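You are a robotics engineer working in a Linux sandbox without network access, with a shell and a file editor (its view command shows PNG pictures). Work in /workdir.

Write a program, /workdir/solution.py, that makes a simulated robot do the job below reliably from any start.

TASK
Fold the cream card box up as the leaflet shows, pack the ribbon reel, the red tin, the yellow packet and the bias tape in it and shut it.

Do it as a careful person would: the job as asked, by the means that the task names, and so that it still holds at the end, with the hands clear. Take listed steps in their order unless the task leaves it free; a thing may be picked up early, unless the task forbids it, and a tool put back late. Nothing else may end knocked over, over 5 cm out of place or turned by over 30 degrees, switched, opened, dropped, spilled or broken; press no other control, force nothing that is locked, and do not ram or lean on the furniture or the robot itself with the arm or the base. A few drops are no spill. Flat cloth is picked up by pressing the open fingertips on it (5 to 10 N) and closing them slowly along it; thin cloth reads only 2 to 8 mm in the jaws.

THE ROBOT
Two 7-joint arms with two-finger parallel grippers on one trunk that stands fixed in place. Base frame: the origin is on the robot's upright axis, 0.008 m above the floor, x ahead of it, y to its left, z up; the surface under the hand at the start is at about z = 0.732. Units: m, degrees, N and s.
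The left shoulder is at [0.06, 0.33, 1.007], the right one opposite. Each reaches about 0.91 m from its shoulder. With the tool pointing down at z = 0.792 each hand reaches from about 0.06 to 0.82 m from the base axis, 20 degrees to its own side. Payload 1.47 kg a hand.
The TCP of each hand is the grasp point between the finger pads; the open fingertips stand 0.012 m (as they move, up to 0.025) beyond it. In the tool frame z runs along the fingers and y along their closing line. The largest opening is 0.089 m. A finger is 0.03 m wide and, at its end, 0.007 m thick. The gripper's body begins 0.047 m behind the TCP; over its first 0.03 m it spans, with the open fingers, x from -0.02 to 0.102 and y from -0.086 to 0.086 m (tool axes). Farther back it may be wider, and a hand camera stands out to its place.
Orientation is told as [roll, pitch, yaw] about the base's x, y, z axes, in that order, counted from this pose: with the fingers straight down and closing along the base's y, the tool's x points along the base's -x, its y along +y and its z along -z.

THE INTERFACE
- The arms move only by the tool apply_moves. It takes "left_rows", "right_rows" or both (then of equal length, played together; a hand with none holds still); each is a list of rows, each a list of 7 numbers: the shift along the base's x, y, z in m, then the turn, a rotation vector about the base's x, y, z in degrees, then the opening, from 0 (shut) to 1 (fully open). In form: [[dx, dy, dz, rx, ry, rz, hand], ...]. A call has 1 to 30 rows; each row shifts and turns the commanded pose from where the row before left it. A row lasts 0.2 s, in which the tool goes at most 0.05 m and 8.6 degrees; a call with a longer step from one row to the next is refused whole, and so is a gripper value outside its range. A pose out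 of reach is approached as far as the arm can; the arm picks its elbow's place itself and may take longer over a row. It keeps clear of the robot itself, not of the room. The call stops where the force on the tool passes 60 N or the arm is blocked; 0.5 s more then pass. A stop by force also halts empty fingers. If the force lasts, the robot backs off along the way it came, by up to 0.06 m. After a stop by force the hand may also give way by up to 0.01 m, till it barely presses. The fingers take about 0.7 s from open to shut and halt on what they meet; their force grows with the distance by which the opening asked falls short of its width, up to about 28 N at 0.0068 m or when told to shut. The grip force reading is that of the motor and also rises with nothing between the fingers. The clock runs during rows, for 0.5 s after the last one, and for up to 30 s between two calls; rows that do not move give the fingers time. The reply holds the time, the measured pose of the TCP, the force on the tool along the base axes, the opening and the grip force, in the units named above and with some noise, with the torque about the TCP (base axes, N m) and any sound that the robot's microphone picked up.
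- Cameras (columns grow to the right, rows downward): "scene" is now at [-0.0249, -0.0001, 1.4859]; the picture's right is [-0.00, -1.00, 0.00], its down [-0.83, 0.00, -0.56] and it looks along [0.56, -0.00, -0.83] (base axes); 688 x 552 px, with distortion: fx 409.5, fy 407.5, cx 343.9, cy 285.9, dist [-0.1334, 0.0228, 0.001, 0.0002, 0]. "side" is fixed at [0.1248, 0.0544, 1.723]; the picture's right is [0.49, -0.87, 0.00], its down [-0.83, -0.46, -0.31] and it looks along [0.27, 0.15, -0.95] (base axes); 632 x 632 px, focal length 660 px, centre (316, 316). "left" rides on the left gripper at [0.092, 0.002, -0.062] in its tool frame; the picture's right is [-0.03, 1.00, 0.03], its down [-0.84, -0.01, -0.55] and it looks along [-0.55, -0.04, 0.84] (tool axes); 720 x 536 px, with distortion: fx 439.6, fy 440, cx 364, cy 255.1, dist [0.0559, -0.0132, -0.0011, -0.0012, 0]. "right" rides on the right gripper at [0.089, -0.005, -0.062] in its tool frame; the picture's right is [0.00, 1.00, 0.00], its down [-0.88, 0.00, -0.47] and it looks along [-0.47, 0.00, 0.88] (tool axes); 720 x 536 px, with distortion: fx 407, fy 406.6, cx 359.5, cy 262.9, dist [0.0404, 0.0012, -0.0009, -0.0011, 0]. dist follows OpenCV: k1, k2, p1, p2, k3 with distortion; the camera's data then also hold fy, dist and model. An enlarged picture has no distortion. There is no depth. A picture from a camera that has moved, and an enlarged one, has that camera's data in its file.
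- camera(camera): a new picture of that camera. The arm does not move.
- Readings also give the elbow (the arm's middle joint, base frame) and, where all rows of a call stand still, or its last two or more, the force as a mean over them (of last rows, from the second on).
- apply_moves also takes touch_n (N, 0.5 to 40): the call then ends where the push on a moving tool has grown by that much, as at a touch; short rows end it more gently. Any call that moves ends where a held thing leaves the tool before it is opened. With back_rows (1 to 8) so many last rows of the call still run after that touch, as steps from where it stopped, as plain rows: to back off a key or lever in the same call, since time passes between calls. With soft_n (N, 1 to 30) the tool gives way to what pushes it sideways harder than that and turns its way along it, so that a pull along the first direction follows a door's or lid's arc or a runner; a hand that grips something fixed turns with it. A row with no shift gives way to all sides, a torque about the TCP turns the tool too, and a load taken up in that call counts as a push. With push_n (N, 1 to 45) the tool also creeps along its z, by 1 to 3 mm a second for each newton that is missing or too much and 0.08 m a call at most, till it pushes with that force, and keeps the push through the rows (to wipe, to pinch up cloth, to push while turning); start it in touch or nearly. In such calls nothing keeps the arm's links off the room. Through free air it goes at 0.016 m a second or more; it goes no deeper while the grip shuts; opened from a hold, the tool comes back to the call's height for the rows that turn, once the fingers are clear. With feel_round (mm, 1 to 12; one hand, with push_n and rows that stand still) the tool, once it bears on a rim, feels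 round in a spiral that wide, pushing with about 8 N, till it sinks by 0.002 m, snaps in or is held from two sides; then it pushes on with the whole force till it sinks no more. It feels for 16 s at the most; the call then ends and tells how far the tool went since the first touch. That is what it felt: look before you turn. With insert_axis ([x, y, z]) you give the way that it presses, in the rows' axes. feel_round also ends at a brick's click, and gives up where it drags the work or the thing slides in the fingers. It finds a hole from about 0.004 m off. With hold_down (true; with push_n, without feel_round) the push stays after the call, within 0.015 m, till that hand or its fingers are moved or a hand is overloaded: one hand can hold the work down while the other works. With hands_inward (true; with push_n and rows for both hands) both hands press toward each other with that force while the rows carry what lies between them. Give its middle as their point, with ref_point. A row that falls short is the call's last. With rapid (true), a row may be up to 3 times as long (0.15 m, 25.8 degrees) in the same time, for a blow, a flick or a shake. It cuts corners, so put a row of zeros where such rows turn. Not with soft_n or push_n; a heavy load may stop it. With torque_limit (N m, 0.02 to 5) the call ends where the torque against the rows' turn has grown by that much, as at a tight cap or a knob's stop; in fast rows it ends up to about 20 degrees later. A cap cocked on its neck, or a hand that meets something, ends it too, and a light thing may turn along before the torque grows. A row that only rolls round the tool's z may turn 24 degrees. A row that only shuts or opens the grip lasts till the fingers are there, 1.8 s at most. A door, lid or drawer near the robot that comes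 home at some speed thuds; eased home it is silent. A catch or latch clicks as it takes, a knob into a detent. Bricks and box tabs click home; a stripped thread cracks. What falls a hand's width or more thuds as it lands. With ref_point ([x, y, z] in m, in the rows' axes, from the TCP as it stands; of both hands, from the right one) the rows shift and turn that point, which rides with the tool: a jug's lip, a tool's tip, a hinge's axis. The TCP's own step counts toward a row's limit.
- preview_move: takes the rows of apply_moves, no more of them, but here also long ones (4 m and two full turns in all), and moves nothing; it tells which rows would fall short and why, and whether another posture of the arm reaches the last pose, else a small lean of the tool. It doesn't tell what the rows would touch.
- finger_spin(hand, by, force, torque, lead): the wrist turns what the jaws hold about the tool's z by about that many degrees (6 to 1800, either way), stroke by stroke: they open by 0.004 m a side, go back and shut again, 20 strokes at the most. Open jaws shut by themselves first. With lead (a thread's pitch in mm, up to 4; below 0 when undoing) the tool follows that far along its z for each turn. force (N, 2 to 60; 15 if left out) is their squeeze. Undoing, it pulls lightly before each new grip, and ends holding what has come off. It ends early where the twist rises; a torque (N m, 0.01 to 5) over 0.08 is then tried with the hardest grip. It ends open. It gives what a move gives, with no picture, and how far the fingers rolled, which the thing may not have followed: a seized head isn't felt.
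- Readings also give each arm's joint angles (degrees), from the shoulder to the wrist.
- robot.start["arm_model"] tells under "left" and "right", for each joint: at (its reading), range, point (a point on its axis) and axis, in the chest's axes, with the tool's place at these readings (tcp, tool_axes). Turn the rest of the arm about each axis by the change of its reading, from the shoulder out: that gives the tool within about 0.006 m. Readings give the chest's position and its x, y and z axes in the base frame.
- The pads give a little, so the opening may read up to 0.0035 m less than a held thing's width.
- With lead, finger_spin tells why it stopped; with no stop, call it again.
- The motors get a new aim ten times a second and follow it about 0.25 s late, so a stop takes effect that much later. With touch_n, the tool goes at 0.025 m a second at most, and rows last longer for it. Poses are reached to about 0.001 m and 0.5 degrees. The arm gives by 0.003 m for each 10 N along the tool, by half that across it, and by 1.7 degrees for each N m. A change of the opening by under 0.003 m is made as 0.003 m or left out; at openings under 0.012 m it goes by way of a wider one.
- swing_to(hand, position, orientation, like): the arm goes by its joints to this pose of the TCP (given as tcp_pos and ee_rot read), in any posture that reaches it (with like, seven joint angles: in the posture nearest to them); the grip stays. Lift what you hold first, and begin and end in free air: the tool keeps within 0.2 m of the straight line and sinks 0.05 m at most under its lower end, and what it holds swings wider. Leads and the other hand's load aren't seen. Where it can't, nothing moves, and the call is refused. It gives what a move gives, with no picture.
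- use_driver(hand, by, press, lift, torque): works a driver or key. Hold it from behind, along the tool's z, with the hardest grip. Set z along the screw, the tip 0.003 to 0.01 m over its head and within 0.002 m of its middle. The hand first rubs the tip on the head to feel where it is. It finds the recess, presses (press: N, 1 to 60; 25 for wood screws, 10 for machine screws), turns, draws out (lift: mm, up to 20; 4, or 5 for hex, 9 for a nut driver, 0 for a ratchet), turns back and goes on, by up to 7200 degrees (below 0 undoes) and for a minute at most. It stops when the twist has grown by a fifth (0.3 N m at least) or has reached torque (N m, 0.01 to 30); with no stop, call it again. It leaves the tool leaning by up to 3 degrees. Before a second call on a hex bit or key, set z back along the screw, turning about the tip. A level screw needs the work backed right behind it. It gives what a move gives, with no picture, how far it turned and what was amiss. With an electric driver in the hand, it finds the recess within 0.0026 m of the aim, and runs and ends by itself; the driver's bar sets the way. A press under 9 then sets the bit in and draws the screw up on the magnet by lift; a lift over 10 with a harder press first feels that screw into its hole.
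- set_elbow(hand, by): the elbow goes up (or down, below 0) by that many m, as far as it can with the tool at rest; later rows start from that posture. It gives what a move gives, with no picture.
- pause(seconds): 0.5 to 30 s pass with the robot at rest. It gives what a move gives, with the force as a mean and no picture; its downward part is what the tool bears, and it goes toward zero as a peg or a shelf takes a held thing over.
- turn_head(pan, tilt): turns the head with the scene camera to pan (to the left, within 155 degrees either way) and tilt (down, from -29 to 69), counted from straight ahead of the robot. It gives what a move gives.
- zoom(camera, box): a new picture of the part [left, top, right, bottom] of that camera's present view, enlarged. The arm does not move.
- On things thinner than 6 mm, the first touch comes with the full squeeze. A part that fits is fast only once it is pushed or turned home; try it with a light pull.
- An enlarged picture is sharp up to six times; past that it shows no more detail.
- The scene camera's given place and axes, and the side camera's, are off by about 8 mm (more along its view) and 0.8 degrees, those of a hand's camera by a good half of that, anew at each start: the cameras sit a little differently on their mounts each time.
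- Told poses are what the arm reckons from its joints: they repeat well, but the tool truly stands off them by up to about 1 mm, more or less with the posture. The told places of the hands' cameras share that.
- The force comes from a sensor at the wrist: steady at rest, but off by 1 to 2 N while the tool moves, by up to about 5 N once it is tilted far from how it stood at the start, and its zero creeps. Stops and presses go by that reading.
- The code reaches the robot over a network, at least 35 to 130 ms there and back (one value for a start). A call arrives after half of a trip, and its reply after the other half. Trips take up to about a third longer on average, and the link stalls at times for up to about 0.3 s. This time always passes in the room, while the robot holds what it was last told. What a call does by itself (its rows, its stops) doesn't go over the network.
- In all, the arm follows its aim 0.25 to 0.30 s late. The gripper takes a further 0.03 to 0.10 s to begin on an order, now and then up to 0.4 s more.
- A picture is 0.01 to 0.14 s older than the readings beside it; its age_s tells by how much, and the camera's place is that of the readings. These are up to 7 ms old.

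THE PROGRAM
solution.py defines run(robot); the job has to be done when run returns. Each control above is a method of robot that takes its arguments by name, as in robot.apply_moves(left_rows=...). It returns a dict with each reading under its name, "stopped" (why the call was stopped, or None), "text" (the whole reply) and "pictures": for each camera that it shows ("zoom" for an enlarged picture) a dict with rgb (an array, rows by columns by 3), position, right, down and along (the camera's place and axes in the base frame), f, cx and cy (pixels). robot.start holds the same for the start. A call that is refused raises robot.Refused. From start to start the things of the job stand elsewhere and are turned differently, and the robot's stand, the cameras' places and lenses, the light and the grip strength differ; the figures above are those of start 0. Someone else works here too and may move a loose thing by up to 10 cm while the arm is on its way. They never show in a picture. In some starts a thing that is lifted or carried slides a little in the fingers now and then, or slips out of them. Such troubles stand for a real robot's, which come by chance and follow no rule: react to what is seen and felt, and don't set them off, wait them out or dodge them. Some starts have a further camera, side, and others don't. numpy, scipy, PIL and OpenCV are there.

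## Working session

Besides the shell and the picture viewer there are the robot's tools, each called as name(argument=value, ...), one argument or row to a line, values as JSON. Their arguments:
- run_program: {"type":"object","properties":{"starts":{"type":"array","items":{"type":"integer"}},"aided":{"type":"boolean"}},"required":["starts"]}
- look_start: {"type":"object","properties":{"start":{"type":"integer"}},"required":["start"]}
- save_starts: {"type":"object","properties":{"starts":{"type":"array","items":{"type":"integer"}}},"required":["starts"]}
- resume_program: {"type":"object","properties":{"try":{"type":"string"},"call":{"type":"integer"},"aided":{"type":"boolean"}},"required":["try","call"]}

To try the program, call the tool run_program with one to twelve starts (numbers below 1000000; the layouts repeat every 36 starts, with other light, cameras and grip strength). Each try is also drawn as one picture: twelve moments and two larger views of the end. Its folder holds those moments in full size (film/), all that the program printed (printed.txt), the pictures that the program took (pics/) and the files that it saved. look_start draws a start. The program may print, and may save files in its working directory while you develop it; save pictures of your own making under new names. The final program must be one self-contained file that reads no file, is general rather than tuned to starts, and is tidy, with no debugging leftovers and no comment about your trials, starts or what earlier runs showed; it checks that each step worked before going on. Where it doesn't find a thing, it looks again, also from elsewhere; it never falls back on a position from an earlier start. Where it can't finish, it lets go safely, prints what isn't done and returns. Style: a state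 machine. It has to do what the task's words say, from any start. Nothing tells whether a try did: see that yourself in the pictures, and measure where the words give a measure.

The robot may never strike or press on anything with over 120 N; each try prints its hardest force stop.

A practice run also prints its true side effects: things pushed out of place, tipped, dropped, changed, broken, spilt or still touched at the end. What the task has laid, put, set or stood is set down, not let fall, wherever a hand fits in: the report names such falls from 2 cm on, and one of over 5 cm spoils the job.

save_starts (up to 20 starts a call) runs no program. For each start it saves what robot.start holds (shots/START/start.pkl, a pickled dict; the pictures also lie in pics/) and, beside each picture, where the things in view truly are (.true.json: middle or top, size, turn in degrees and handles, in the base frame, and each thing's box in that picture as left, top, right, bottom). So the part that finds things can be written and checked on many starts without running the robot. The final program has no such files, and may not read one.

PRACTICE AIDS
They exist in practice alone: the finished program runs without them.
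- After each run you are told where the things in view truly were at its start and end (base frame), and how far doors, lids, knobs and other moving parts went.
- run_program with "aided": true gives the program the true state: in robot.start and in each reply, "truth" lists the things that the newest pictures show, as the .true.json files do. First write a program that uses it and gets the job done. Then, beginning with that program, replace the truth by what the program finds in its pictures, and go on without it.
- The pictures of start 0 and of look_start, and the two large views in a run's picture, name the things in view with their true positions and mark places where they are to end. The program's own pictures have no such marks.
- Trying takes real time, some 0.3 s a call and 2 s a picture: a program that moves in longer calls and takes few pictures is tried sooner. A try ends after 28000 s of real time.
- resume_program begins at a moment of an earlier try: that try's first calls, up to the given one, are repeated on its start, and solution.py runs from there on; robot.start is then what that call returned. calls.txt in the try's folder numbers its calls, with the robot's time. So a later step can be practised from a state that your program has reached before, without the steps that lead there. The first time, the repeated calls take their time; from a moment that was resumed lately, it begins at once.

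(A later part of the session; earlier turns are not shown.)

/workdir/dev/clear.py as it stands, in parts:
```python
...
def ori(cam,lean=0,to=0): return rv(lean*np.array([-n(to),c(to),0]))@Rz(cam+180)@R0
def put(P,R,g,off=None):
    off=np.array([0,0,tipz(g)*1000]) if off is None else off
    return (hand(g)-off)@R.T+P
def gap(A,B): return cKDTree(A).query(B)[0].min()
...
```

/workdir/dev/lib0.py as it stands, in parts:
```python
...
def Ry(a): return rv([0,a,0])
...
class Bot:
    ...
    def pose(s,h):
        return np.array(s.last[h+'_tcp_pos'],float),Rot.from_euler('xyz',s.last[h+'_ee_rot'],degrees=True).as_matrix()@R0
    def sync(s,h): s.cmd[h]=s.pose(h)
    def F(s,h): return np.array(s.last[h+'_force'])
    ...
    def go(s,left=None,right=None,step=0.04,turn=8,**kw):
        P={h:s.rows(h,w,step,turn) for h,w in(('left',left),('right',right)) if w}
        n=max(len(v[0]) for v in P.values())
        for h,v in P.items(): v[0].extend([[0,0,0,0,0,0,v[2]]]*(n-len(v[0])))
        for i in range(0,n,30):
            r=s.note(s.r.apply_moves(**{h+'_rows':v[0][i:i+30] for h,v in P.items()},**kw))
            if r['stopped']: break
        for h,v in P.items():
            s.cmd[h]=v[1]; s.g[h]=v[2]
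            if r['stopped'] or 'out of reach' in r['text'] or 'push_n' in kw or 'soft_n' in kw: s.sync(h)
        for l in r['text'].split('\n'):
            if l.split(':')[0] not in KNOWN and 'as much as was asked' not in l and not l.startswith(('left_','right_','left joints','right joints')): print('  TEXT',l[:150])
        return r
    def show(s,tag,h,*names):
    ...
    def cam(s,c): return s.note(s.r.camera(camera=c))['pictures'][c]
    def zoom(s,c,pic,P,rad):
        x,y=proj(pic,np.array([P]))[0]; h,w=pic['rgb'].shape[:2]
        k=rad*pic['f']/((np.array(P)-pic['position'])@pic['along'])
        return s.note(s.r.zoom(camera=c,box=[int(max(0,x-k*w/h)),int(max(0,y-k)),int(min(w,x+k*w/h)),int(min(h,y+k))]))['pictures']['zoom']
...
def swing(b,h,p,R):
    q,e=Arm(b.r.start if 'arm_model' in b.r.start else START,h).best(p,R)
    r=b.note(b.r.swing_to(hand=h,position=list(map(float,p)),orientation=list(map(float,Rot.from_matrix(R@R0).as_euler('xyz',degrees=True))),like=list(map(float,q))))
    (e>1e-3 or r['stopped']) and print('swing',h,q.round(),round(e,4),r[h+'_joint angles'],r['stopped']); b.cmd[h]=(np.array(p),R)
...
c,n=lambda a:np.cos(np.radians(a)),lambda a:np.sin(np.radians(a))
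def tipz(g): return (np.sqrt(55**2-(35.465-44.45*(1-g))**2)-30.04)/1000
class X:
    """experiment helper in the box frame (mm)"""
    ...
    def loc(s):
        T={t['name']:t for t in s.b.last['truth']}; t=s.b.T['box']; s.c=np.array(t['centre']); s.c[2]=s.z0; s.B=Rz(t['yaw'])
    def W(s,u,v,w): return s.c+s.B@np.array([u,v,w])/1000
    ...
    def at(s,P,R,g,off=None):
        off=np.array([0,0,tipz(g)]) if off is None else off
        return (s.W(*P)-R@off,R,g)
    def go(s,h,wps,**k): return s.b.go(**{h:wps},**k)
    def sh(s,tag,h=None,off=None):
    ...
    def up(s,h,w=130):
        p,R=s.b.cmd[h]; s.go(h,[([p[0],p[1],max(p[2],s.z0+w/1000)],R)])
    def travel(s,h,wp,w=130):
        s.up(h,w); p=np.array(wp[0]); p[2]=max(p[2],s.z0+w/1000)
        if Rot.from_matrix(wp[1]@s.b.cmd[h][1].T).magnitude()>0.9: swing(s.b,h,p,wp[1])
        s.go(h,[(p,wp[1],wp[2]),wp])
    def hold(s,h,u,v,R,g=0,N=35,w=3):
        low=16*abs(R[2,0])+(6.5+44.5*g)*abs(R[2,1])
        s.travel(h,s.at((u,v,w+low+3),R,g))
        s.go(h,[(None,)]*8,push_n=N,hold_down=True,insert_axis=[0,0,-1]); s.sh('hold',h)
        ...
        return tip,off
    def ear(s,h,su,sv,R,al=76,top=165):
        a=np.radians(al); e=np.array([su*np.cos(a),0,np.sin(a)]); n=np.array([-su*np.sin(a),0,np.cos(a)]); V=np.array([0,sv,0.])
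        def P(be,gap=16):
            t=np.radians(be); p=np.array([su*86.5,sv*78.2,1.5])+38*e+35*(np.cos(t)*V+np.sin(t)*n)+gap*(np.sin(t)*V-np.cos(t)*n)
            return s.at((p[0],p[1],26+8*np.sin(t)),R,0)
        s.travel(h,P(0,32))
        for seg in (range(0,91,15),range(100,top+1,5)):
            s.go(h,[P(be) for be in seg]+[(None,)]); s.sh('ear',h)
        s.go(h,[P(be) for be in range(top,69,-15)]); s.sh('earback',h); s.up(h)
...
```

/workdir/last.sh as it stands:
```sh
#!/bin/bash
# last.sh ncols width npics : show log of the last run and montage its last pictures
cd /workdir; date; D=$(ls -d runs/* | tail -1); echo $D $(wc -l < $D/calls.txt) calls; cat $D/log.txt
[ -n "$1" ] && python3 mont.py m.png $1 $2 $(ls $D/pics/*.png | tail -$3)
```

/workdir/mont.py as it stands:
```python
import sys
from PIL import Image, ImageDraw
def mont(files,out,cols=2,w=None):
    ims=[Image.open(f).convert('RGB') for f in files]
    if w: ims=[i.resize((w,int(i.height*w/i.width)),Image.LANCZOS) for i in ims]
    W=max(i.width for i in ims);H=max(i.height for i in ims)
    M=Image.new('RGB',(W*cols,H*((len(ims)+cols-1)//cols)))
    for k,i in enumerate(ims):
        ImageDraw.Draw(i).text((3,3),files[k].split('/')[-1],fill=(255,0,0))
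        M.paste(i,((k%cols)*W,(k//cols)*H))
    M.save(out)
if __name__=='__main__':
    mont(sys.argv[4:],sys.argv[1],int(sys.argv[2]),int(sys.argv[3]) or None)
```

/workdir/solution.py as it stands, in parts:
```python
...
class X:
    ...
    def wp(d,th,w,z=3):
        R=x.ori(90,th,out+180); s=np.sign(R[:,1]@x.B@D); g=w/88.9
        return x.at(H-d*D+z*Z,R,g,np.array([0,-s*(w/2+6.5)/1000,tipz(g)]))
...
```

View /workdir/m.png

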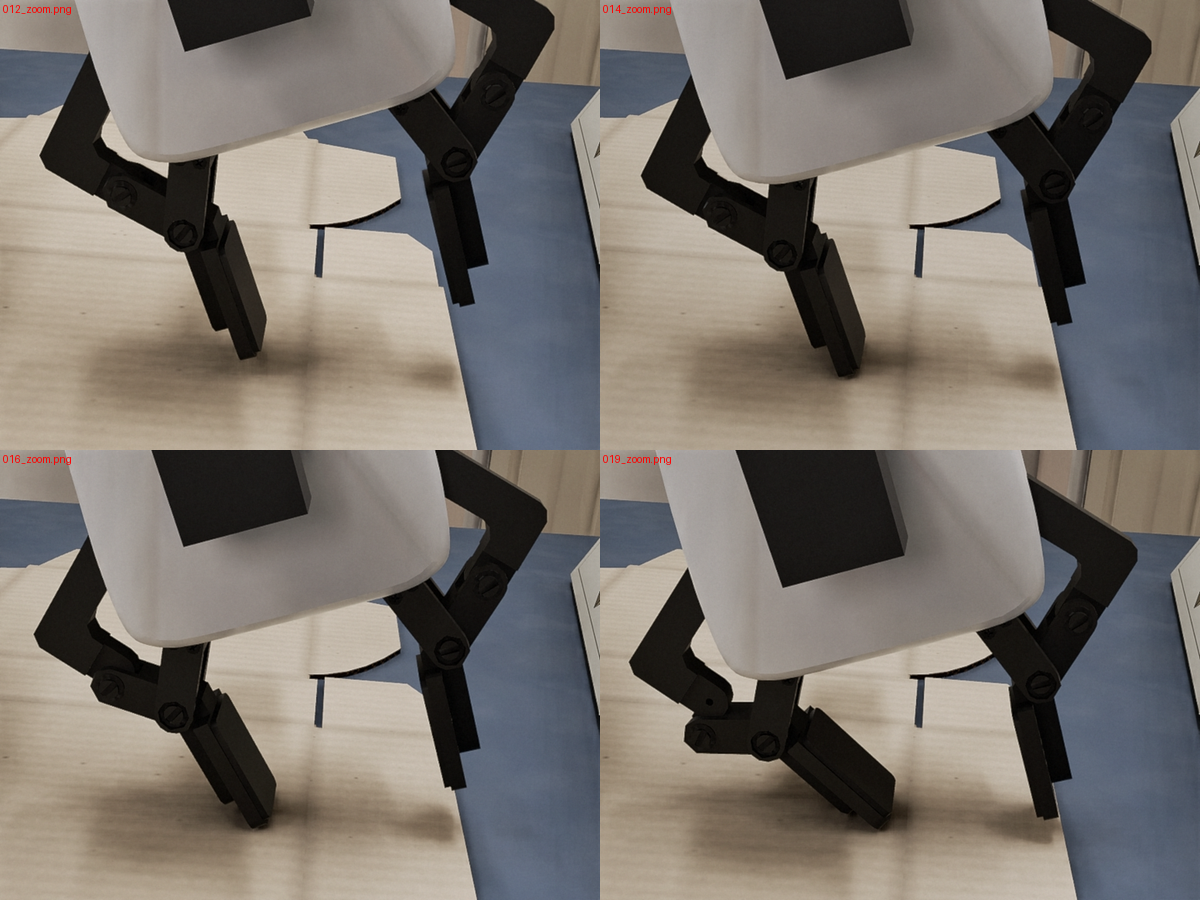

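```bash
cd /workdir
cat > dev/c2.py <<'E'
from clear import *
for off in (50,70,90):
  L=[put([86.5+r,off,w],ori(90,ll,90),1,np.array([0,44.5,12])) for r,w,ll in((53,0,0),(40,30,0),(21,37,10),(0,41,20),(-33,26,20))]
  for u in (0,-50):
    for cam,lean,to in((-90,25,-90),(180,38,-90),(90,50,-90),(-135,30,-90)):
        H=put([u,0,6],ori(cam,lean,to),0); print(off,u,(cam,lean,to),[round(gap(l,H)) for l in L],'low',np.sort(H[np.linalg.norm(H-[u,0,6],axis=1)>50,2])[0].round())
E
cd dev && python3 c2.py
```

```text
50 0 (-90, 25, -90) [16, 8, 14, 26, 20] low 31.0
50 0 (180, 38, -90) [25, 24, 35, 39, 38] low 19.0
50 0 (90, 50, -90) [22, 10, 15, 18, 19] low 26.0
50 0 (-135, 30, -90) [25, 17, 21, 31, 25] low 28.0
50 -50 (-90, 25, -90) [35, 30, 36, 36, 22] low 31.0
50 -50 (180, 38, -90) [46, 36, 38, 42, 32] low 19.0
50 -50 (90, 50, -90) [60, 37, 38, 40, 22] low 26.0
50 -50 (-135, 30, -90) [56, 39, 46, 44, 25] low 28.0
70 0 (-90, 25, -90) [25, 24, 27, 44, 39] low 31.0
70 0 (180, 38, -90) [37, 37, 53, 56, 55] low 19.0
70 0 (90, 50, -90) [32, 25, 24, 37, 38] low 26.0
70 0 (-135, 30, -90) [41, 32, 36, 48, 42] low 28.0
70 -50 (-90, 25, -90) [55, 47, 54, 55, 40] low 31.0
70 -50 (180, 38, -90) [59, 52, 57, 61, 51] low 19.0
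70 -50 (90, 50, -90) [72, 51, 57, 57, 40] low 26.0
70 -50 (-135, 30, -90) [72, 56, 63, 63, 44] low 28.0
90 0 (-90, 25, -90) [40, 40, 44, 63, 59] low 31.0
90 0 (180, 38, -90) [54, 53, 71, 74, 73] low 19.0
90 0 (90, 50, -90) [48, 41, 42, 57, 58] low 26.0
90 0 (-135, 30, -90) [56, 47, 54, 66, 61] low 28.0
90 -50 (-90, 25, -90) [72, 65, 70, 74, 60] low 31.0
90 -50 (180, 38, -90) [75, 70, 76, 79, 71] low 19.0
90 -50 (90, 50, -90) [84, 68, 72, 72, 59] low 26.0
90 -50 (-135, 30, -90) [87, 75, 79, 78, 63] low 28.0
```

```bash
cd /workdir && python3 - <<'E'
s=open('dev/lib0.py').read()
a=s.index("    def hold(s,h"); b=s.index("    def ear(s,h")
new='''    def hold(s,h,u,v,R,N=35,w=3):
        low=15*abs(R[2,0])+6.5*abs(R[2,1])
        s.travel(h,s.at((u,v,w+low+3),R,0))
        s.go(h,[(None,)]*8,push_n=N,hold_down=True,insert_axis=[0,0,-1]); s.sh('hold',h)
    def lift(s,h,hinge,out,L,cam,top,d_in=10,pitch=15,drop=12):
        "hinge (u,v); out = heading of the panel"
        d=np.array([c(out),n(out),0]); H=np.array([*hinge,0.]); Z=np.array([0,0,1.])
        R=s.ori(cam,3,out); off=np.array([0,0.0445*np.sign(R[:,1]@s.B@d),0.012]); b=s.b
        tip=lambda r,w,k=0: s.at(H+r*d+w*Z,R@Ry(-k*pitch),1,off)
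        s.travel(h,tip(L+6,6)); r=L-d_in
        for a1,low in((25,0),(60,4)):
            s.go(h,[tip(L+6,-2)]+[(None,)]*2,step=0.008); s.sh('down',h,off)
            s.go(h,[tip(r,-2)]+[(None,)]*2,step=0.003); s.sh('in',h,off)
            for seg in((5,10,15),range(20,a1+1,5)):
                s.go(h,[tip(r*c(a),r*n(a)-low) for a in seg]); s.sh('lifted',h,off)
            s.sh('holder','left' if h=='right' else 'right')
            s.go(h,[tip((L+3)*c(a1*.7),(L+3)*n(a1*.7)-low),tip(L+6,max(3,L*n(a1*.4)-drop))]); s.sh('off',h,off)
        s.go(h,[tip(L*c(a),max(3,1.5+L*n(a)-drop),(a-30)/60) for a in range(30,91,10)]); s.sh('90',h,off)
        if top>90:
            s.go(h,[tip((L-drop)*c(a),1.5+(L-drop)*n(a),1) for a in np.linspace(100,top,7)]+[(None,)]); s.sh('over',h,off)
        return tip,off
'''
s=s[:a]+new+s[b:]
open('dev/lib0.py','w').write(s)
E
cat > dev/e9.py <<'E'
def run(robot):
    z0=[t for t in robot.start['truth'] if t['name']=='cream card box'][0]['foot_top_z'][0]
    x=X(robot,z0); b=x.b
    R=x.ori(-90,25,-90)
    swing(b,'left',x.W(0,200,250),x.ori(90)); swing(b,'right',x.W(0,-200,200),R); b.cam('side')
    x.hold('right',0,60,R,N=10)
    x.go('right',[(b.cmd['right'][0]+x.B@[0,-.03,0],)],step=0.01,push_n=10,insert_axis=[0,0,-1]); x.sh('drag','right'); x.up('right',60); x.loc()
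    x.hold('right',0,-30,R,N=40)
    for su in (1,-1):
        x.loc()
        tip,off=x.lift('left',(su*86.5,40),90-90*su,53.2,90,143)
        x.go('left',[tip(0,45,1),tip(25,45,1)]); x.up('left',90); x.sh('rest')
E
cat dev/lib0.py dev/e9.py > solution.py
```

```text
(no output)
```

run_program(
  starts=[22],
  aided=true,
)

```text
start 22: the program ran to its end; ended at 73 s after 43 calls; force stops 0; side effects: notions box is still touched; picture: runs/019_start22/film.png
truly, at the start (base frame, m): cream card box middle [0.445, 0.124, 0.734], turned -7.0 degrees; ribbon reel middle [0.332, -0.173, 0.742], turned -69.0 degrees; cream card box inside top [0.445, 0.126, 0.736], turned -7.0 degrees; red tin middle [0.593, -0.119, 0.741], turned 35.0 degrees; yellow packet middle [0.392, -0.145, 0.741], turned -53.0 degrees; bias tape middle [0.491, -0.148, 0.741], turned -74.0 degrees; cream card box back wall middle [0.457, 0.231, 0.734], turned to -0.0 degrees (shut 90.0, open 0.0); cream card box left side middle [0.332, 0.137, 0.734], turned to -0.0 degrees (shut 90.0, open 0.0); cream card box left back ear middle [0.345, 0.244, 0.734], turned to 0.0 degrees (shut 90.0, open 0.0); cream card box right side middle [0.557, 0.111, 0.734], turned to -0.0 degrees (shut 90.0, open 0.0); cream card box front wall middle [0.432, 0.016, 0.734], turned to -0.0 degrees (shut 90.0, open 0.0); cream card box right back ear middle [0.569, 0.218, 0.734], turned to 0.0 degrees (shut 90.0, open 0.0); cream card box wall top middle [0.429, -0.013, 0.734], turned to -0.0 degrees (shut 90.0, open 0.0); cream card box left front ear middle [0.32, 0.03, 0.734], turned to -0.0 degrees (shut 90.0, open 0.0); cream card box lid middle [0.469, 0.334, 0.734], turned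 to 0.0 degrees (shut 90.0, open 0.0); cream card box right front ear middle [0.545, 0.004, 0.734], turned to -0.0 degrees (shut 90.0, open 0.0)
truly, at the end (base frame, m): cream card box middle [0.447, 0.125, 0.734], turned -7.0 degrees; ribbon reel middle [0.332, -0.173, 0.742], turned -69.0 degrees; cream card box inside top [0.447, 0.127, 0.736], turned -7.0 degrees; red tin middle [0.593, -0.119, 0.741], turned 35.0 degrees; yellow packet middle [0.392, -0.145, 0.741], turned -53.0 degrees; bias tape middle [0.491, -0.148, 0.741], turned -74.0 degrees; cream card box front wall middle [0.434, 0.018, 0.734], turned to 0.0 degrees (shut 90.0, open 0.0); cream card box left side middle [0.352, 0.137, 0.759], turned to 70.2 degrees (shut 90.0, open 0.0); cream card box left back ear middle [0.366, 0.243, 0.759], turned to 0.3 degrees (shut 90.0, open 0.0); cream card box wall top middle [0.43, -0.012, 0.734], turned to 0.0 degrees (shut 90.0, open 0.0); cream card box right side middle [0.542, 0.113, 0.759], turned to 68.9 degrees (shut 90.0, open 0.0); cream card box right front ear middle [0.53, 0.006, 0.759], turned to -1.1 degrees (shut 90.0, open 0.0); cream card box left front ear middle [0.339, 0.03, 0.759], turned to 0.3 degrees (shut 90.0, open 0.0); cream card box inner wall middle [0.426, -0.041, 0.734], turned to -0.0 degrees (shut 90.0, open 0.0); cream card box back wall middle [0.46, 0.232, 0.734], turned to 0.0 degrees (shut 90.0, open 0.0); cream card box right back ear middle [0.556, 0.22, 0.759], turned to -1.1 degrees (shut 90.0, open 0.0)
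truly, parts that move: cream card box back wall turns from 90 (shut) to 0 (open) degrees: -0 at the start, -0 to -0 on the way, 0 at the end; cream card box left side turns from 90 (shut) to 0 (open) degrees: -0 at the start, -0 to 139.9 on the way, 70.2 at the end; cream card box left back ear turns from 90 (shut) to 0 (open) degrees: 0 at the start, -9.1 to 0.3 on the way, 0.3 at the end; cream card box right side turns from 90 (shut) to 0 (open) degrees: -0 at the start, -0 to 135.8 on the way, 68.9 at the end; cream card box front wall turns from 90 (shut) to 0 (open) degrees: -0 at the start, -0 to -0 on the way, 0 at the end; cream card box right back ear turns from 90 (shut) to 0 (open) degrees: 0 at the start, -2.2 to 0 on the way, -1.1 at the end; cream card box wall top turns from 90 (shut) to 0 (open) degrees: -0 at the start, -0 to -0 on the way, 0 at the end; cream card box left front ear turns from 90 (shut) to 0 (open) degrees: -0 at the start, -9.1 to 0.3 on the way, 0.3 at the end
```

```bash
cd /workdir && ./last.sh
```

```text
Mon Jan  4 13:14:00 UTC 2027
runs/019_start22 43 calls
hold [ 0.5 61.8 8.2] F[-1.1 -3.2 9.9] box [0. 0. 1.] -7 0
drag [ 1.5 34.8 8.2] F[0.2 2.8 9.5]
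hold [ 1.5 -31. 7.9] F[-8.2 -9. 40. ]
down [146.7 40.2 -0.4] F[0.1 0.8 2.7]
in [138.4 40.2 2.3] F[13.4 -0.6 -0.4] Sr=2
lifted [136. 40. 14.6] F[12.8 -0.6 -0.7] Sr=16 box [0. 0. 1.] -6 0
lifted [126.2 39.6 18.5] F[0.6 0.4 1. ] Sr=4
holder [ 1.6 -30.7 7.9] F[-7.3 -7.9 39.6]
off [146.2 40.4 3.6] F[ 0.2 -0.1 0.2]
down [147.2 40.4 -0.1] F[-0.3 0.5 2.8]
in [137.8 40.2 2.5] F[12.1 -0.9 0.6] Sr=8
lifted [136.1 40.5 11.4] F[12.3 -0.5 0.5] Sr=17
lifted [110.7 40.7 34.5] F[5. 0.5 1.2] Sr=62
holder [ 1.8 -30.4 8. ] F[-7.5 -8.3 39.5]
off [146.6 39.6 9.5] F[ 0.2 -0.1 0.3] Sr=28
90 [88.5 39.8 44. ] F[ 3.3 -0.2 0.5] Sr=88
over [58.6 40.1 31.6] F[ 3.5 -0.4 6.1] Sr=136 EFr=-2 EBr=-2
rest Sr=69 EFr=-1 EBr=-1
down [-145.1 40.4 0.1] F[-2.8 2. 10. ]
in [-138.3 39.1 -0.2] F[-21.2 0.1 18.9]
lifted [-137.5 39.7 7.1] F[-15.4 -3.9 -0.5] Sl=8 box [-0. 1. 1.] -7 0
lifted [-135.7 39.8 13.9] F[-16.4 -2.3 0.2] Sl=16 box [1. 1. 1.] -7 0
holder [ 2.2 -30. 7.8] F[-5.6 -6.5 38.4]
off [-144.8 40. 2.5] F[-0. 0.2 0.4] Sl=0
down [-145.6 39.6 -0.2] F[-2.7 2. 9.1]
in [-137.8 39.2 -0.3] F[-18.9 0.9 17.2]
lifted [-137.3 39.1 3.6] F[-14.8 -3.6 -0.2] Sl=4
lifted [-122.1 39.6 35.8] F[-28.7 1.3 21.1] Sl=43 box [2. 1. 1.] -7 0
holder [ 2.7 -29.6 7.8] F[-5.1 -6.2 38.8]
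off [-144.5 39.5 9.3] F[-0. 0.2 -0.1] Sl=17
90 [-87.8 40.2 41.4] F[-3.5 -0.2 -0.7] Sl=87
over [-55.6 40. 29. ] F[-8. -0. 8.2] Sl=140 EFl=-9 EBl=-9
rest Sl=70 EFl=0 EBl=0
```

```bash
cd /workdir && python3 - <<'E'
s=open('dev/lib0.py').read()
a=s.index("    def ear(s,h"); b=s.index("START={")
new='''    def ear(s,h,su,sv,R,al=70,top=160):
        e=np.array([su*c(al),0,n(al)]); m=np.array([-su*n(al),0,c(al)]); V=np.array([0,sv,0.]); A=s.B.T@R
        def P(be,gap=0):
            N=n(be)*V-c(be)*m
            p=np.array([su*86.5,sv*78.2,1.5])+34*e+33*(c(be)*V+n(be)*m)+(gap+1.5+15*abs(N@A[:,0])+13*abs(N@A[:,1]))*N
            return s.at(p,R,0,np.array([0,0,.016]))
        s.travel(h,P(0,14),100)
        for seg in (range(0,91,15),range(100,top+1,5)):
            s.go(h,[P(be) for be in seg]+[(None,)]); s.sh('ear',h)
        s.go(h,[P(be) for be in range(top,69,-15)]); s.sh('earback',h); s.up(h,110)
'''
s=s[:a]+new+s[b:]
s=s.replace("""            if r['stopped'] or 'out of reach' in r['text'] or 'push_n' in kw or 'soft_n' in kw: s.sync(h)
""","""            if r['stopped'] or 'out of reach' in r['text'] or 'push_n' in kw or 'soft_n' in kw: s.sync(h)
            elif np.linalg.norm(s.F(h))>5: open('stiff.txt','a').write(repr([h,r[h+'_joint angles'],r[h+'_force'],r[h+'_torque'],(s.pose(h)[0]-v[1][0]).tolist(),Rot.from_matrix(s.pose(h)[1]@v[1][1].T).as_rotvec().tolist()])+'\\n')
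""")
s=s.replace("""        p,R=s.b.cmd[h]; s.go(h,[([p[0],p[1],max(p[2],s.z0+w/1000)],R)])""","""        p,R=s.b.cmd[h]; s.go(h,[([p[0],p[1],max(p[2],s.z0+w/1000)],R)]); e=(s.b.pose(h)[0]-s.b.cmd[h][0])*1000
        if np.linalg.norm(e)>2: print('resync',h,e.round(1)); s.b.sync(h)""")
open('dev/lib0.py','w').write(s)
E
cat > dev/e10.py <<'E'
def run(robot):
    x=X(robot,0.7325); b=x.b
    for su in (1,-1):
        x.loc(); x.ear('left',su,1,x.ori(90)); x.sh('rest')
    x.up('right'); x.travel('right',x.at((0,-200,130),x.ori(-90),0))
    x.loc(); x.hold('left',0,30,x.ori(90,10,90),N=30); b.cam('side')
    for su in (1,-1):
        x.loc(); x.ear('right',su,-1,x.ori(-90)); x.sh('rest')
    x.travel('right',x.at((0,-200,130),x.ori(0),1))
    pic=b.cam('scene'); b.zoom('scene',pic,x.W(0,0,20),0.17); x.sh('end')
E
cat dev/lib0.py dev/e10.py > solution.py
```

```text
(no output)
```

resume_program(
  try="019_start22",
  call=43,
  aided=true,
)

```text
start 22: the program ran to its end; ended at 135 s after 36 calls; force stops 1, the hardest at 60 N; side effects: notions box is still touched; picture: runs/020_start22/film.png
truly, at the start (base frame, m): cream card box middle [0.445, 0.124, 0.734], turned -7.0 degrees; ribbon reel middle [0.332, -0.173, 0.742], turned -69.0 degrees; cream card box inside top [0.445, 0.126, 0.736], turned -7.0 degrees; red tin middle [0.593, -0.119, 0.741], turned 35.0 degrees; yellow packet middle [0.392, -0.145, 0.741], turned -53.0 degrees; bias tape middle [0.491, -0.148, 0.741], turned -74.0 degrees; cream card box back wall middle [0.457, 0.231, 0.734], turned to -0.0 degrees (shut 90.0, open 0.0); cream card box left side middle [0.332, 0.137, 0.734], turned to -0.0 degrees (shut 90.0, open 0.0); cream card box left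 back ear middle [0.345, 0.244, 0.734], turned to 0.0 degrees (shut 90.0, open 0.0); cream card box right side middle [0.557, 0.111, 0.734], turned to -0.0 degrees (shut 90.0, open 0.0); cream card box front wall middle [0.432, 0.016, 0.734], turned to -0.0 degrees (shut 90.0, open 0.0); cream card box right back ear middle [0.569, 0.218, 0.734], turned to 0.0 degrees (shut 90.0, open 0.0); cream card box wall top middle [0.429, -0.013, 0.734], turned to -0.0 degrees (shut 90.0, open 0.0); cream card box left front ear middle [0.32, 0.03, 0.734], turned to -0.0 degrees (shut 90.0, open 0.0); cream card box lid middle [0.469, 0.334, 0.734], turned to 0.0 degrees (shut 90.0, open 0.0); cream card box right front ear middle [0.545, 0.004, 0.734], turned to -0.0 degrees (shut 90.0, open 0.0)
truly, at the end (base frame, m): cream card box middle [0.478, 0.135, 0.734], turned 2.0 degrees; ribbon reel middle [0.332, -0.173, 0.742], turned -69.0 degrees; cream card box inside top [0.478, 0.136, 0.736], turned 2.0 degrees; red tin middle [0.593, -0.119, 0.741], turned 35.0 degrees; yellow packet middle [0.392, -0.145, 0.741], turned -53.0 degrees; bias tape middle [0.491, -0.148, 0.741], turned -74.0 degrees; cream card box left back ear middle [0.407, 0.217, 0.769], turned to 77.9 degrees (shut 90.0, open 0.0); cream card box left side middle [0.383, 0.132, 0.759], turned to 70.5 degrees (shut 90.0, open 0.0); cream card box back wall middle [0.475, 0.243, 0.734], turned to 0.0 degrees (shut 90.0, open 0.0); cream card box right back ear middle [0.55, 0.222, 0.771], turned to 76.9 degrees (shut 90.0, open 0.0); cream card box right side middle [0.578, 0.138, 0.757], turned to 60.8 degrees (shut 90.0, open 0.0); cream card box front wall middle [0.482, 0.026, 0.734], turned to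 0.0 degrees (shut 90.0, open 0.0); cream card box right front ear middle [0.555, 0.052, 0.771], turned to 76.9 degrees (shut 90.0, open 0.0); cream card box left front ear middle [0.387, 0.024, 0.759], turned to 1.4 degrees (shut 90.0, open 0.0); cream card box inner wall middle [0.483, -0.033, 0.734], turned to -0.0 degrees (shut 90.0, open 0.0); cream card box wall top middle [0.483, -0.004, 0.734], turned to -0.0 degrees (shut 90.0, open 0.0)
truly, parts that move: cream card box back wall turns from 90 (shut) to 0 (open) degrees: -0 at the start, -0 to -0 on the way, 0 at the end; cream card box left side turns from 90 (shut) to 0 (open) degrees: -0 at the start, -0 to 139.9 on the way, 70.5 at the end; cream card box left back ear turns from 90 (shut) to 0 (open) degrees: 0 at the start, -9.1 to 150.1 on the way, 77.9 at the end; cream card box right side turns from 90 (shut) to 0 (open) degrees: -0 at the start, -0 to 135.8 on the way, 60.8 at the end; cream card box front wall turns from 90 (shut) to 0 (open) degrees: -0 at the start, -0 to 0.1 on the way, 0 at the end; cream card box right back ear turns from 90 (shut) to 0 (open) degrees: 0 at the start, -2.2 to 149.8 on the way, 76.9 at the end; cream card box wall top turns from 90 (shut) to 0 (open) degrees: -0 at the start, -0 to -0 on the way, -0 at the end; cream card box left front ear turns from 90 (shut) to 0 (open) degrees: -0 at the start, -9.1 to 6.9 on the way, 1.4 at the end
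```

```bash
cd /workdir && ./last.sh 1 690 1
```

```text
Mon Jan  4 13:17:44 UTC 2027
runs/020_start22 79 calls
ear [67.2 95.1 37. ] F[0.4 1.2 0.1] Sr=80 Sl=70 EFr=-1 EBr=88 box [0. 0. 1.] -7 0
ear [72.1 53. 35.1] F[-0.6 0.5 0. ] Sr=60 EBr=150
earback [ 75.5 108.5 32.9] F[0. 0. 0.] EBr=78
rest
ear [-66.8 94.9 36.5] F[-0.2 1.4 0.2] Sl=82 EBl=88
ear [-71. 54.2 34.4] F[0.4 0.7 0. ] Sl=63 EBl=150
earback [-74.3 108.8 33.7] F[0.2 0. 0. ] EBl=78
rest
resync right [ -5.8  -5.1 -25.1]
hold [ 4.1 30. 4.9] F[-8.7 1.3 30. ]
ear [ 65.9 -94.3 37.2] F[-0.3 -0.9 0.3] Sr=78 EFr=89 box [1. 0. 1.] -7 0
ear [ 70.5 -52.9 36.1] F[-0.6 -1.2 0. ] Sr=61 EFr=149
earback [ 73.7 -107.6 34.6] F[ 0. -0.1 0. ] EFr=77
rest
  TEXT stops so far: 1, the hardest at 60 N
  TEXT stopped in row 7 (right hand): the force on the tool passed its limit at 60 N (the readings are from after the stop); the commanded pose is now the me
  TEXT stops so far: 1, the hardest at 60 N
ear [-67.6 -94.6 36.8] F[-1.2 -1.7 0.1] Sl=92 EFl=7 box [22. 10. 1.] 0 0
  TEXT stops so far: 1, the hardest at 60 N
ear [-71.7 -52.1 34.7] F[-0.1 -0. 0. ] Sl=84 EFl=1 box [29. 14. 1.] 2 0
  TEXT stops so far: 1, the hardest at 60 N
earback [ -75.6 -107.8 33.7] F[ 0.2 -0.6 -0.1] Sl=71
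  TEXT stops so far: 1, the hardest at 60 N
rest
  TEXT stops so far: 1, the hardest at 60 N
  TEXT stops so far: 1, the hardest at 60 N
end
```

View /workdir/m.png

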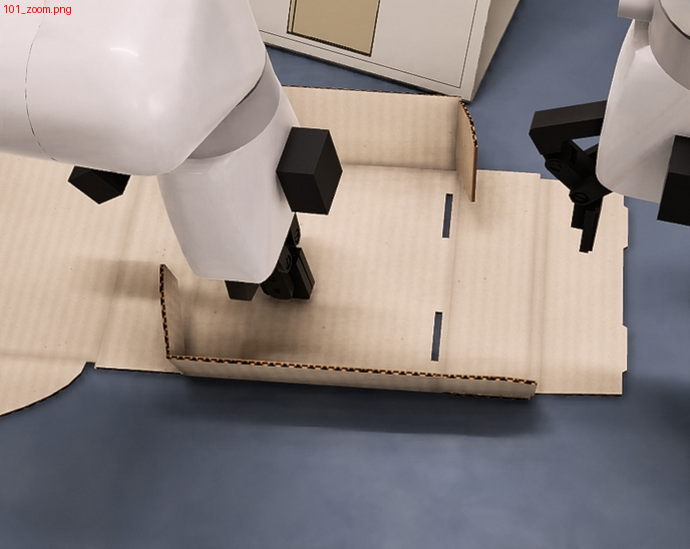

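```bash
cd /workdir && python3 - <<'E'
s=open('dev/lib0.py').read()
a=s.index("    def ear(s,h"); b=s.index("START={")
new='''    def ear(s,h,su,sv,R,wmin=12):
        def P(m,v,w,z=22): return s.at((su*(86.5-m),sv*(78.2+v),z),R,w/88.9)
        s.travel(h,P(-44,35,0),100)
        s.go(h,[P(-12,37,0),P(4,40,0),P(14,34,0),P(24,18,0),P(24,16,0)],step=0.01); s.sh('ear90',h)
        s.go(h,[P(17,16,20),P(9,16,40),P(0,16,60),P(0,16,60),P(0,-30,60)],step=0.01); s.sh('ear150',h)
        s.go(h,[P(0,-30,w) for w in(45,30,20,wmin,wmin,wmin)]); s.sh('pinch %g %g'%(s.b.last[h+'_width'],s.b.last[h+'_grasp_force']),h)
        s.go(h,[P(0,-30,w) for w in(30,45,60,60)]+[P(0,20,60),P(0,20,60,100)],step=0.02); s.sh('earback',h)
'''
s=s[:a]+new+s[b:]
s=s.replace("s.go(h,[(p,wp[1],wp[2]),wp])","s.go(h,[(p,wp[1],wp[2])]); s.go(h,[wp],step=0.02)")
s=s.replace("KNOWN={","KNOWN={'stops so far',")
open('dev/lib0.py','w').write(s)
E
cat > dev/e10.py <<'E'
def run(robot):
    x=X(robot,0.7325); b=x.b
    for su in (1,-1):
        x.loc(); x.ear('left',su,1,x.ori(90))
    x.up('right'); x.travel('right',x.at((0,-200,130),x.ori(-90),0))
    x.loc(); x.hold('left',0,45,x.ori(90,20,90),N=25); b.cam('side')
    for su in (1,-1):
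        x.loc(); x.ear('right',su,-1,x.ori(-90))
    h='right'; R=x.ori(0,3,-90); off=np.array([0,-.0445,.012]); L=112.2
    def look():
        pic=b.cam('scene'); b.zoom('scene',pic,x.W(0,-40,30),0.12)
    tip=lambda r,w: x.at((0,-81.5-r,w),R,1,off)
    x.travel(h,tip(L+6,4)); look(); print('CALL')
    x.go(h,[tip(L+6,-2),tip(L-4,-2),(None,),(None,)],step=0.003); x.sh('in',h,off)
    x.go(h,[tip((L-4)*c(a),(L-4)*n(a)) for a in range(5,21,5)]); x.sh('lift',h,off)
    x.go(h,[tip((L-3)*c(a),(L-3)*n(a)) for a in range(25,71,5)]); x.sh('lift',h,off)
    x.go(h,[tip((L+5)*c(a),(L+5)*n(a)) for a in (60,45,30)]); x.sh('off',h,off); x.up(h,120)
    R=x.ori(0); off=np.array([0,0,.0113]); C=lambda v,w:x.at((0,v,w),R,0,off)
    wall=lambda a:C(-81.5-97*c(a)-15*n(a),1.5+97*n(a)-15*c(a))
    x.travel(h,C(-210,40)); x.go(h,[wall(a) for a in range(40,91,10)],step=0.01); x.sh('wall',h,off); look()
    def roll(p):
        v,r=(-81.5,44) if p<=90 else (-74.8,37-(p-90)/10)
        return C(v+r*n(p)-15*c(p),54.7+r*c(p)+15*n(p))
    for p in range(30,181,30):
        x.go(h,[roll(q) for q in (p-20,p-10,p)]+[(None,)]); x.sh('roll%d'%p,h,off)
        if p in(90,180): look()
    x.go(h,[C(-63,27),(None,),(None,)]); x.sh('push',h,off)
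    x.go(h,[C(-45,27),C(-45,130)],step=0.01); x.sh('away',h,off); look()
E
cat dev/lib0.py dev/e10.py > solution.py; sed -i 's|\$D/pics/\*.png|$D/pics/*${4:-zoom}.png|' last.sh
```

```text
(no output)
```

resume_program(
  try="019_start22",
  call=43,
  aided=true,
)

```text
start 22: the program ran to its end; ended at 184 s after 68 calls; force stops 0; side effects: notions box is still touched; picture: runs/021_start22/film.png
truly, at the start (base frame, m): cream card box middle [0.445, 0.124, 0.734], turned -7.0 degrees; ribbon reel middle [0.332, -0.173, 0.742], turned -69.0 degrees; cream card box inside top [0.445, 0.126, 0.736], turned -7.0 degrees; red tin middle [0.593, -0.119, 0.741], turned 35.0 degrees; yellow packet middle [0.392, -0.145, 0.741], turned -53.0 degrees; bias tape middle [0.491, -0.148, 0.741], turned -74.0 degrees; cream card box back wall middle [0.457, 0.231, 0.734], turned to -0.0 degrees (shut 90.0, open 0.0); cream card box left side middle [0.332, 0.137, 0.734], turned to -0.0 degrees (shut 90.0, open 0.0); cream card box left back ear middle [0.345, 0.244, 0.734], turned to 0.0 degrees (shut 90.0, open 0.0); cream card box right side middle [0.557, 0.111, 0.734], turned to -0.0 degrees (shut 90.0, open 0.0); cream card box front wall middle [0.432, 0.016, 0.734], turned to -0.0 degrees (shut 90.0, open 0.0); cream card box right back ear middle [0.569, 0.218, 0.734], turned to 0.0 degrees (shut 90.0, open 0.0); cream card box wall top middle [0.429, -0.013, 0.734], turned to -0.0 degrees (shut 90.0, open 0.0); cream card box left front ear middle [0.32, 0.03, 0.734], turned to -0.0 degrees (shut 90.0, open 0.0); cream card box lid middle [0.469, 0.334, 0.734], turned to 0.0 degrees (shut 90.0, open 0.0); cream card box right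 front ear middle [0.545, 0.004, 0.734], turned to -0.0 degrees (shut 90.0, open 0.0)
truly, at the end (base frame, m): cream card box middle [0.449, 0.125, 0.734], turned -8.0 degrees; ribbon reel middle [0.332, -0.173, 0.742], turned -69.0 degrees; cream card box inside top [0.45, 0.127, 0.736], turned -8.0 degrees; red tin middle [0.593, -0.119, 0.741], turned 35.0 degrees; yellow packet middle [0.395, -0.119, 0.741], turned -53.0 degrees; bias tape middle [0.491, -0.148, 0.741], turned -74.0 degrees; cream card box back wall middle [0.464, 0.233, 0.734], turned to 0.0 degrees (shut 90.0, open 0.0); cream card box right back ear middle [0.528, 0.193, 0.77], turned to 91.5 degrees (shut 90.0, open 0.0); cream card box left back ear middle [0.392, 0.21, 0.769], turned to 93.3 degrees (shut 90.0, open 0.0); cream card box right side middle [0.545, 0.112, 0.759], turned to 68.0 degrees (shut 90.0, open 0.0); cream card box left side middle [0.354, 0.138, 0.759], turned to 69.8 degrees (shut 90.0, open 0.0); cream card box right front ear middle [0.507, 0.039, 0.77], turned to 91.3 degrees (shut 90.0, open 0.0); cream card box left front ear middle [0.371, 0.059, 0.769], turned to 93.1 degrees (shut 90.0, open 0.0); cream card box front wall middle [0.435, 0.018, 0.734], turned to -0.0 degrees (shut 90.0, open 0.0); cream card box lid middle [0.478, 0.335, 0.734], turned to -0.0 degrees (shut 90.0, open 0.0); cream card box wall top middle [0.431, -0.012, 0.734], turned to 0.0 degrees (shut 90.0, open 0.0)
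truly, parts that move: cream card box back wall turns from 90 (shut) to 0 (open) degrees: -0 at the start, -0 to -0 on the way, 0 at the end; cream card box left side turns from 90 (shut) to 0 (open) degrees: -0 at the start, -0 to 88.1 on the way, 69.8 at the end; cream card box left back ear turns from 90 (shut) to 0 (open) degrees: 0 at the start, 0 to 172 on the way, 93.3 at the end; cream card box right side turns from 90 (shut) to 0 (open) degrees: -0 at the start, -0 to 86.9 on the way, 68 at the end; cream card box front wall turns from 90 (shut) to 0 (open) degrees: -0 at the start, -0 to -0 on the way, -0 at the end; cream card box right back ear turns from 90 (shut) to 0 (open) degrees: 0 at the start, -1.1 to 172 on the way, 91.5 at the end; cream card box wall top turns from 90 (shut) to 0 (open) degrees: -0 at the start, -0 to -0 on the way, 0 at the end; cream card box left front ear turns from 90 (shut) to 0 (open) degrees: -0 at the start, -0 to 171.2 on the way, 93.1 at the end
```

```bash
cd /workdir && ./last.sh 3 450 5
```

```text
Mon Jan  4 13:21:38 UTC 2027
runs/021_start22 111 calls
ear90 [63. 94.8 22.3] F[ 0.5 1.1 -0.1] Sr=81 Sl=70 EFr=-1 EBr=88 box [0. 0. 1.] -7 0
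ear150 [86.8 47.8 22.2] F[-0.3 0.5 0.1] Sr=67 EBr=142
pinch 0.0104 3.2 [85.3 48.7 21.8] F[-2.4 0.7 0.2] Sr=87 EBr=172
earback [86.5 98.6 99.9] F[-0. 0.1 -0.3] Sr=68 EBr=92
ear90 [-61.4 94.3 22.2] F[-0.2 1.1 0.2] Sl=84 EBl=90
ear150 [-85.5 48.7 21.7] F[0.2 0.7 0. ] Sl=69 EBl=142
pinch 0.0108 2.1 [-85.2 49.6 21.8] F[ 0.7 0.7 -0.2] Sl=86 EBl=172
earback [-85.9 98.2 99.4] F[-0.1 0.2 -0.3] Sl=70 EBl=93
resync right [ -6.4  -5.1 -24.9]
hold [ 3. 45.1 7.8] F[-7. -0.1 25. ]
ear90 [ 62.4 -93.6 22.4] F[ 0.7 -1.5 -0.2] Sr=78 EFr=90 box [1. 0. 1.] -7 0
ear150 [ 86.7 -48.4 21.9] F[-0.3 -0.7 0.2] Sr=67 EFr=143
pinch 0.0116 3 [ 86.6 -48. 22.4] F[-2.2 -0.3 0.2] Sr=84 EFr=172
earback [ 86.7 -98.3 100.7] F[-0. -0.6 -0.4] Sr=68 EFr=91
ear90 [-61.2 -94.5 22.2] F[-0.2 -1. -0.1] Sl=84 EFl=88 box [0. 0. 1.] -7 0
ear150 [-86. -48.8 21.4] F[ 1. -0.8 0.5] Sl=69 EFl=141
pinch 0.0104 0.5 [-85.4 -48.8 22.1] F[-0.6 -0.2 -0.2] Sl=88 EFl=171 box [1. 0. 1.] -7 0
earback [-85.6 -98.6 100.2] F[ 0. -0.2 -0.7] Sl=70 EFl=93
CALL
in [ 3.9 -190.5 5.4] F[ 0.8 -6.6 18.5] box [1. 0. 1.] -8 0
lift [ -0.6 -182.9 35.8] F[ 0.3 -0.8 -0.1]
lift [ -0.1 -118.3 102.2] F[ 0.1 -0.8 0. ]
off [ -1. -182.9 58.1] F[-0.1 -0.4 0.2]
wall [ -0. -96.4 98.5] F[ 0.3 -0.4 0.1]
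roll30 [ 0.1 -72.4 99.7] F[ 0.4 -0.5 -0.1]
roll60 [ 0. -50.8 88.6] F[ 0. -0.4 0.1]
roll90 [ -0.2 -37.6 69.3] F[ 0.1 -0.5 0.3]
roll120 [ -0.1 -37.9 50.5] F[ 0.2 -0.2 0.1]
roll150 [ -0.1 -46.1 35.3] F[ 0.1 -0.1 0. ]
roll180 [ 0.3 -60. 26.6] F[ 0.1 -0.3 0.3]
push [ 0.6 -63. 26.9] F[ 0.3 -0.1 0.1]
away [ 0.4 -44.8 130.4] F[ 0.3 -0.3 -0.1]
```

View /workdir/m.png

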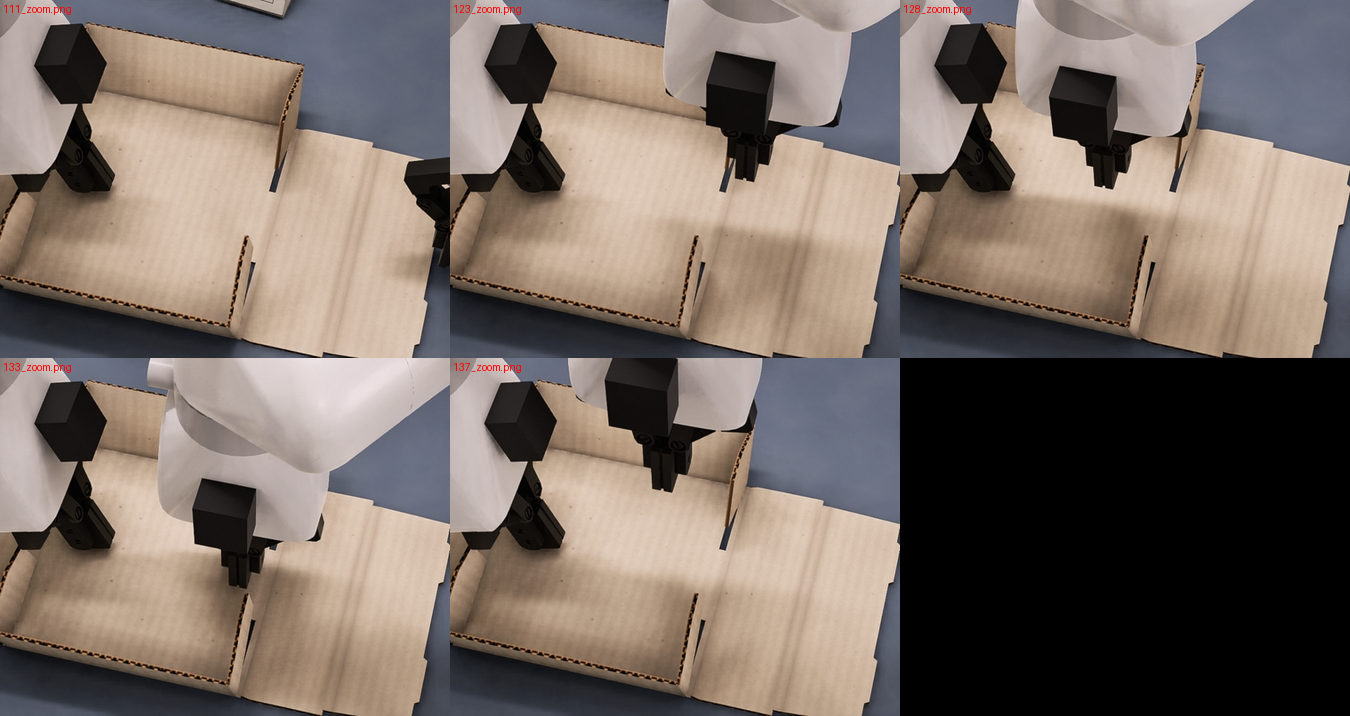

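```bash
cd /workdir && grep -n "swing\|camera\|zoom" runs/021_start22/calls.txt | head -12; cat > dev/e11.py <<'E'
def run(robot):
    x=X(robot,0.7325); b=x.b
    h='right'; R=x.ori(0,3,-90); off=np.array([0,.0445,.012]); L=112.2
    def look():
        pic=b.cam('scene'); b.zoom('scene',pic,x.W(0,-40,30),0.12)
    tip=lambda r,w: x.at((0,-81.5-r,w),R,1,off)
    x.travel(h,tip(L+6,4)); b.cam('scene')
    x.go(h,[tip(L+6,-2),tip(L-4,-2),(None,),(None,)],step=0.003); x.sh('in',h,off)
    x.go(h,[tip((L-4)*c(a),(L-4)*n(a)) for a in range(5,21,5)]); x.sh('lift',h,off)
    x.go(h,[tip((L-3)*c(a),(L-3)*n(a)) for a in range(25,71,5)]); x.sh('lift',h,off)
    x.go(h,[tip((L+5)*c(a),(L+5)*n(a)) for a in (60,45,30)]); x.sh('off',h,off); x.up(h,120)
    R=x.ori(0); off=np.array([0,0,.0113]); C=lambda v,w:x.at((0,v,w),R,0,off)
    wall=lambda a:C(-81.5-97*c(a)-15*n(a),1.5+97*n(a)-15*c(a))
    x.travel(h,C(-210,40)); x.go(h,[wall(a) for a in range(40,91,10)],step=0.01); x.sh('wall',h,off); look()
    def roll(p):
        v,r=(-81.5,44) if p<=90 else (-74.8,37-(p-90)/10)
        return C(v+r*n(p)-15*c(p),54.7+r*c(p)+15*n(p))
    for p in range(30,181,30):
        x.go(h,[roll(q) for q in (p-20,p-10,p)]+[(None,)]); x.sh('roll%d'%p,h,off)
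        if p in(90,180): look()
    x.go(h,[C(-63,27),(None,),(None,)]); x.sh('push',h,off)
    x.go(h,[C(-45,27),C(-45,130)],step=0.01); x.sh('away',h,off); look()
E
cat dev/lib0.py dev/e11.py > solution.py
```

```text
1:1 5.5 s swing_to
2:2 11.1 s swing_to
3:3 11.2 s camera
66:66 114.8 s camera
82:82 150.7 s swing_to
85:85 153.8 s camera
86:86 153.9 s zoom
96:96 170.0 s camera
97:97 170.1 s zoom
101:101 174.4 s camera
102:102 174.5 s zoom
106:106 178.9 s camera
```

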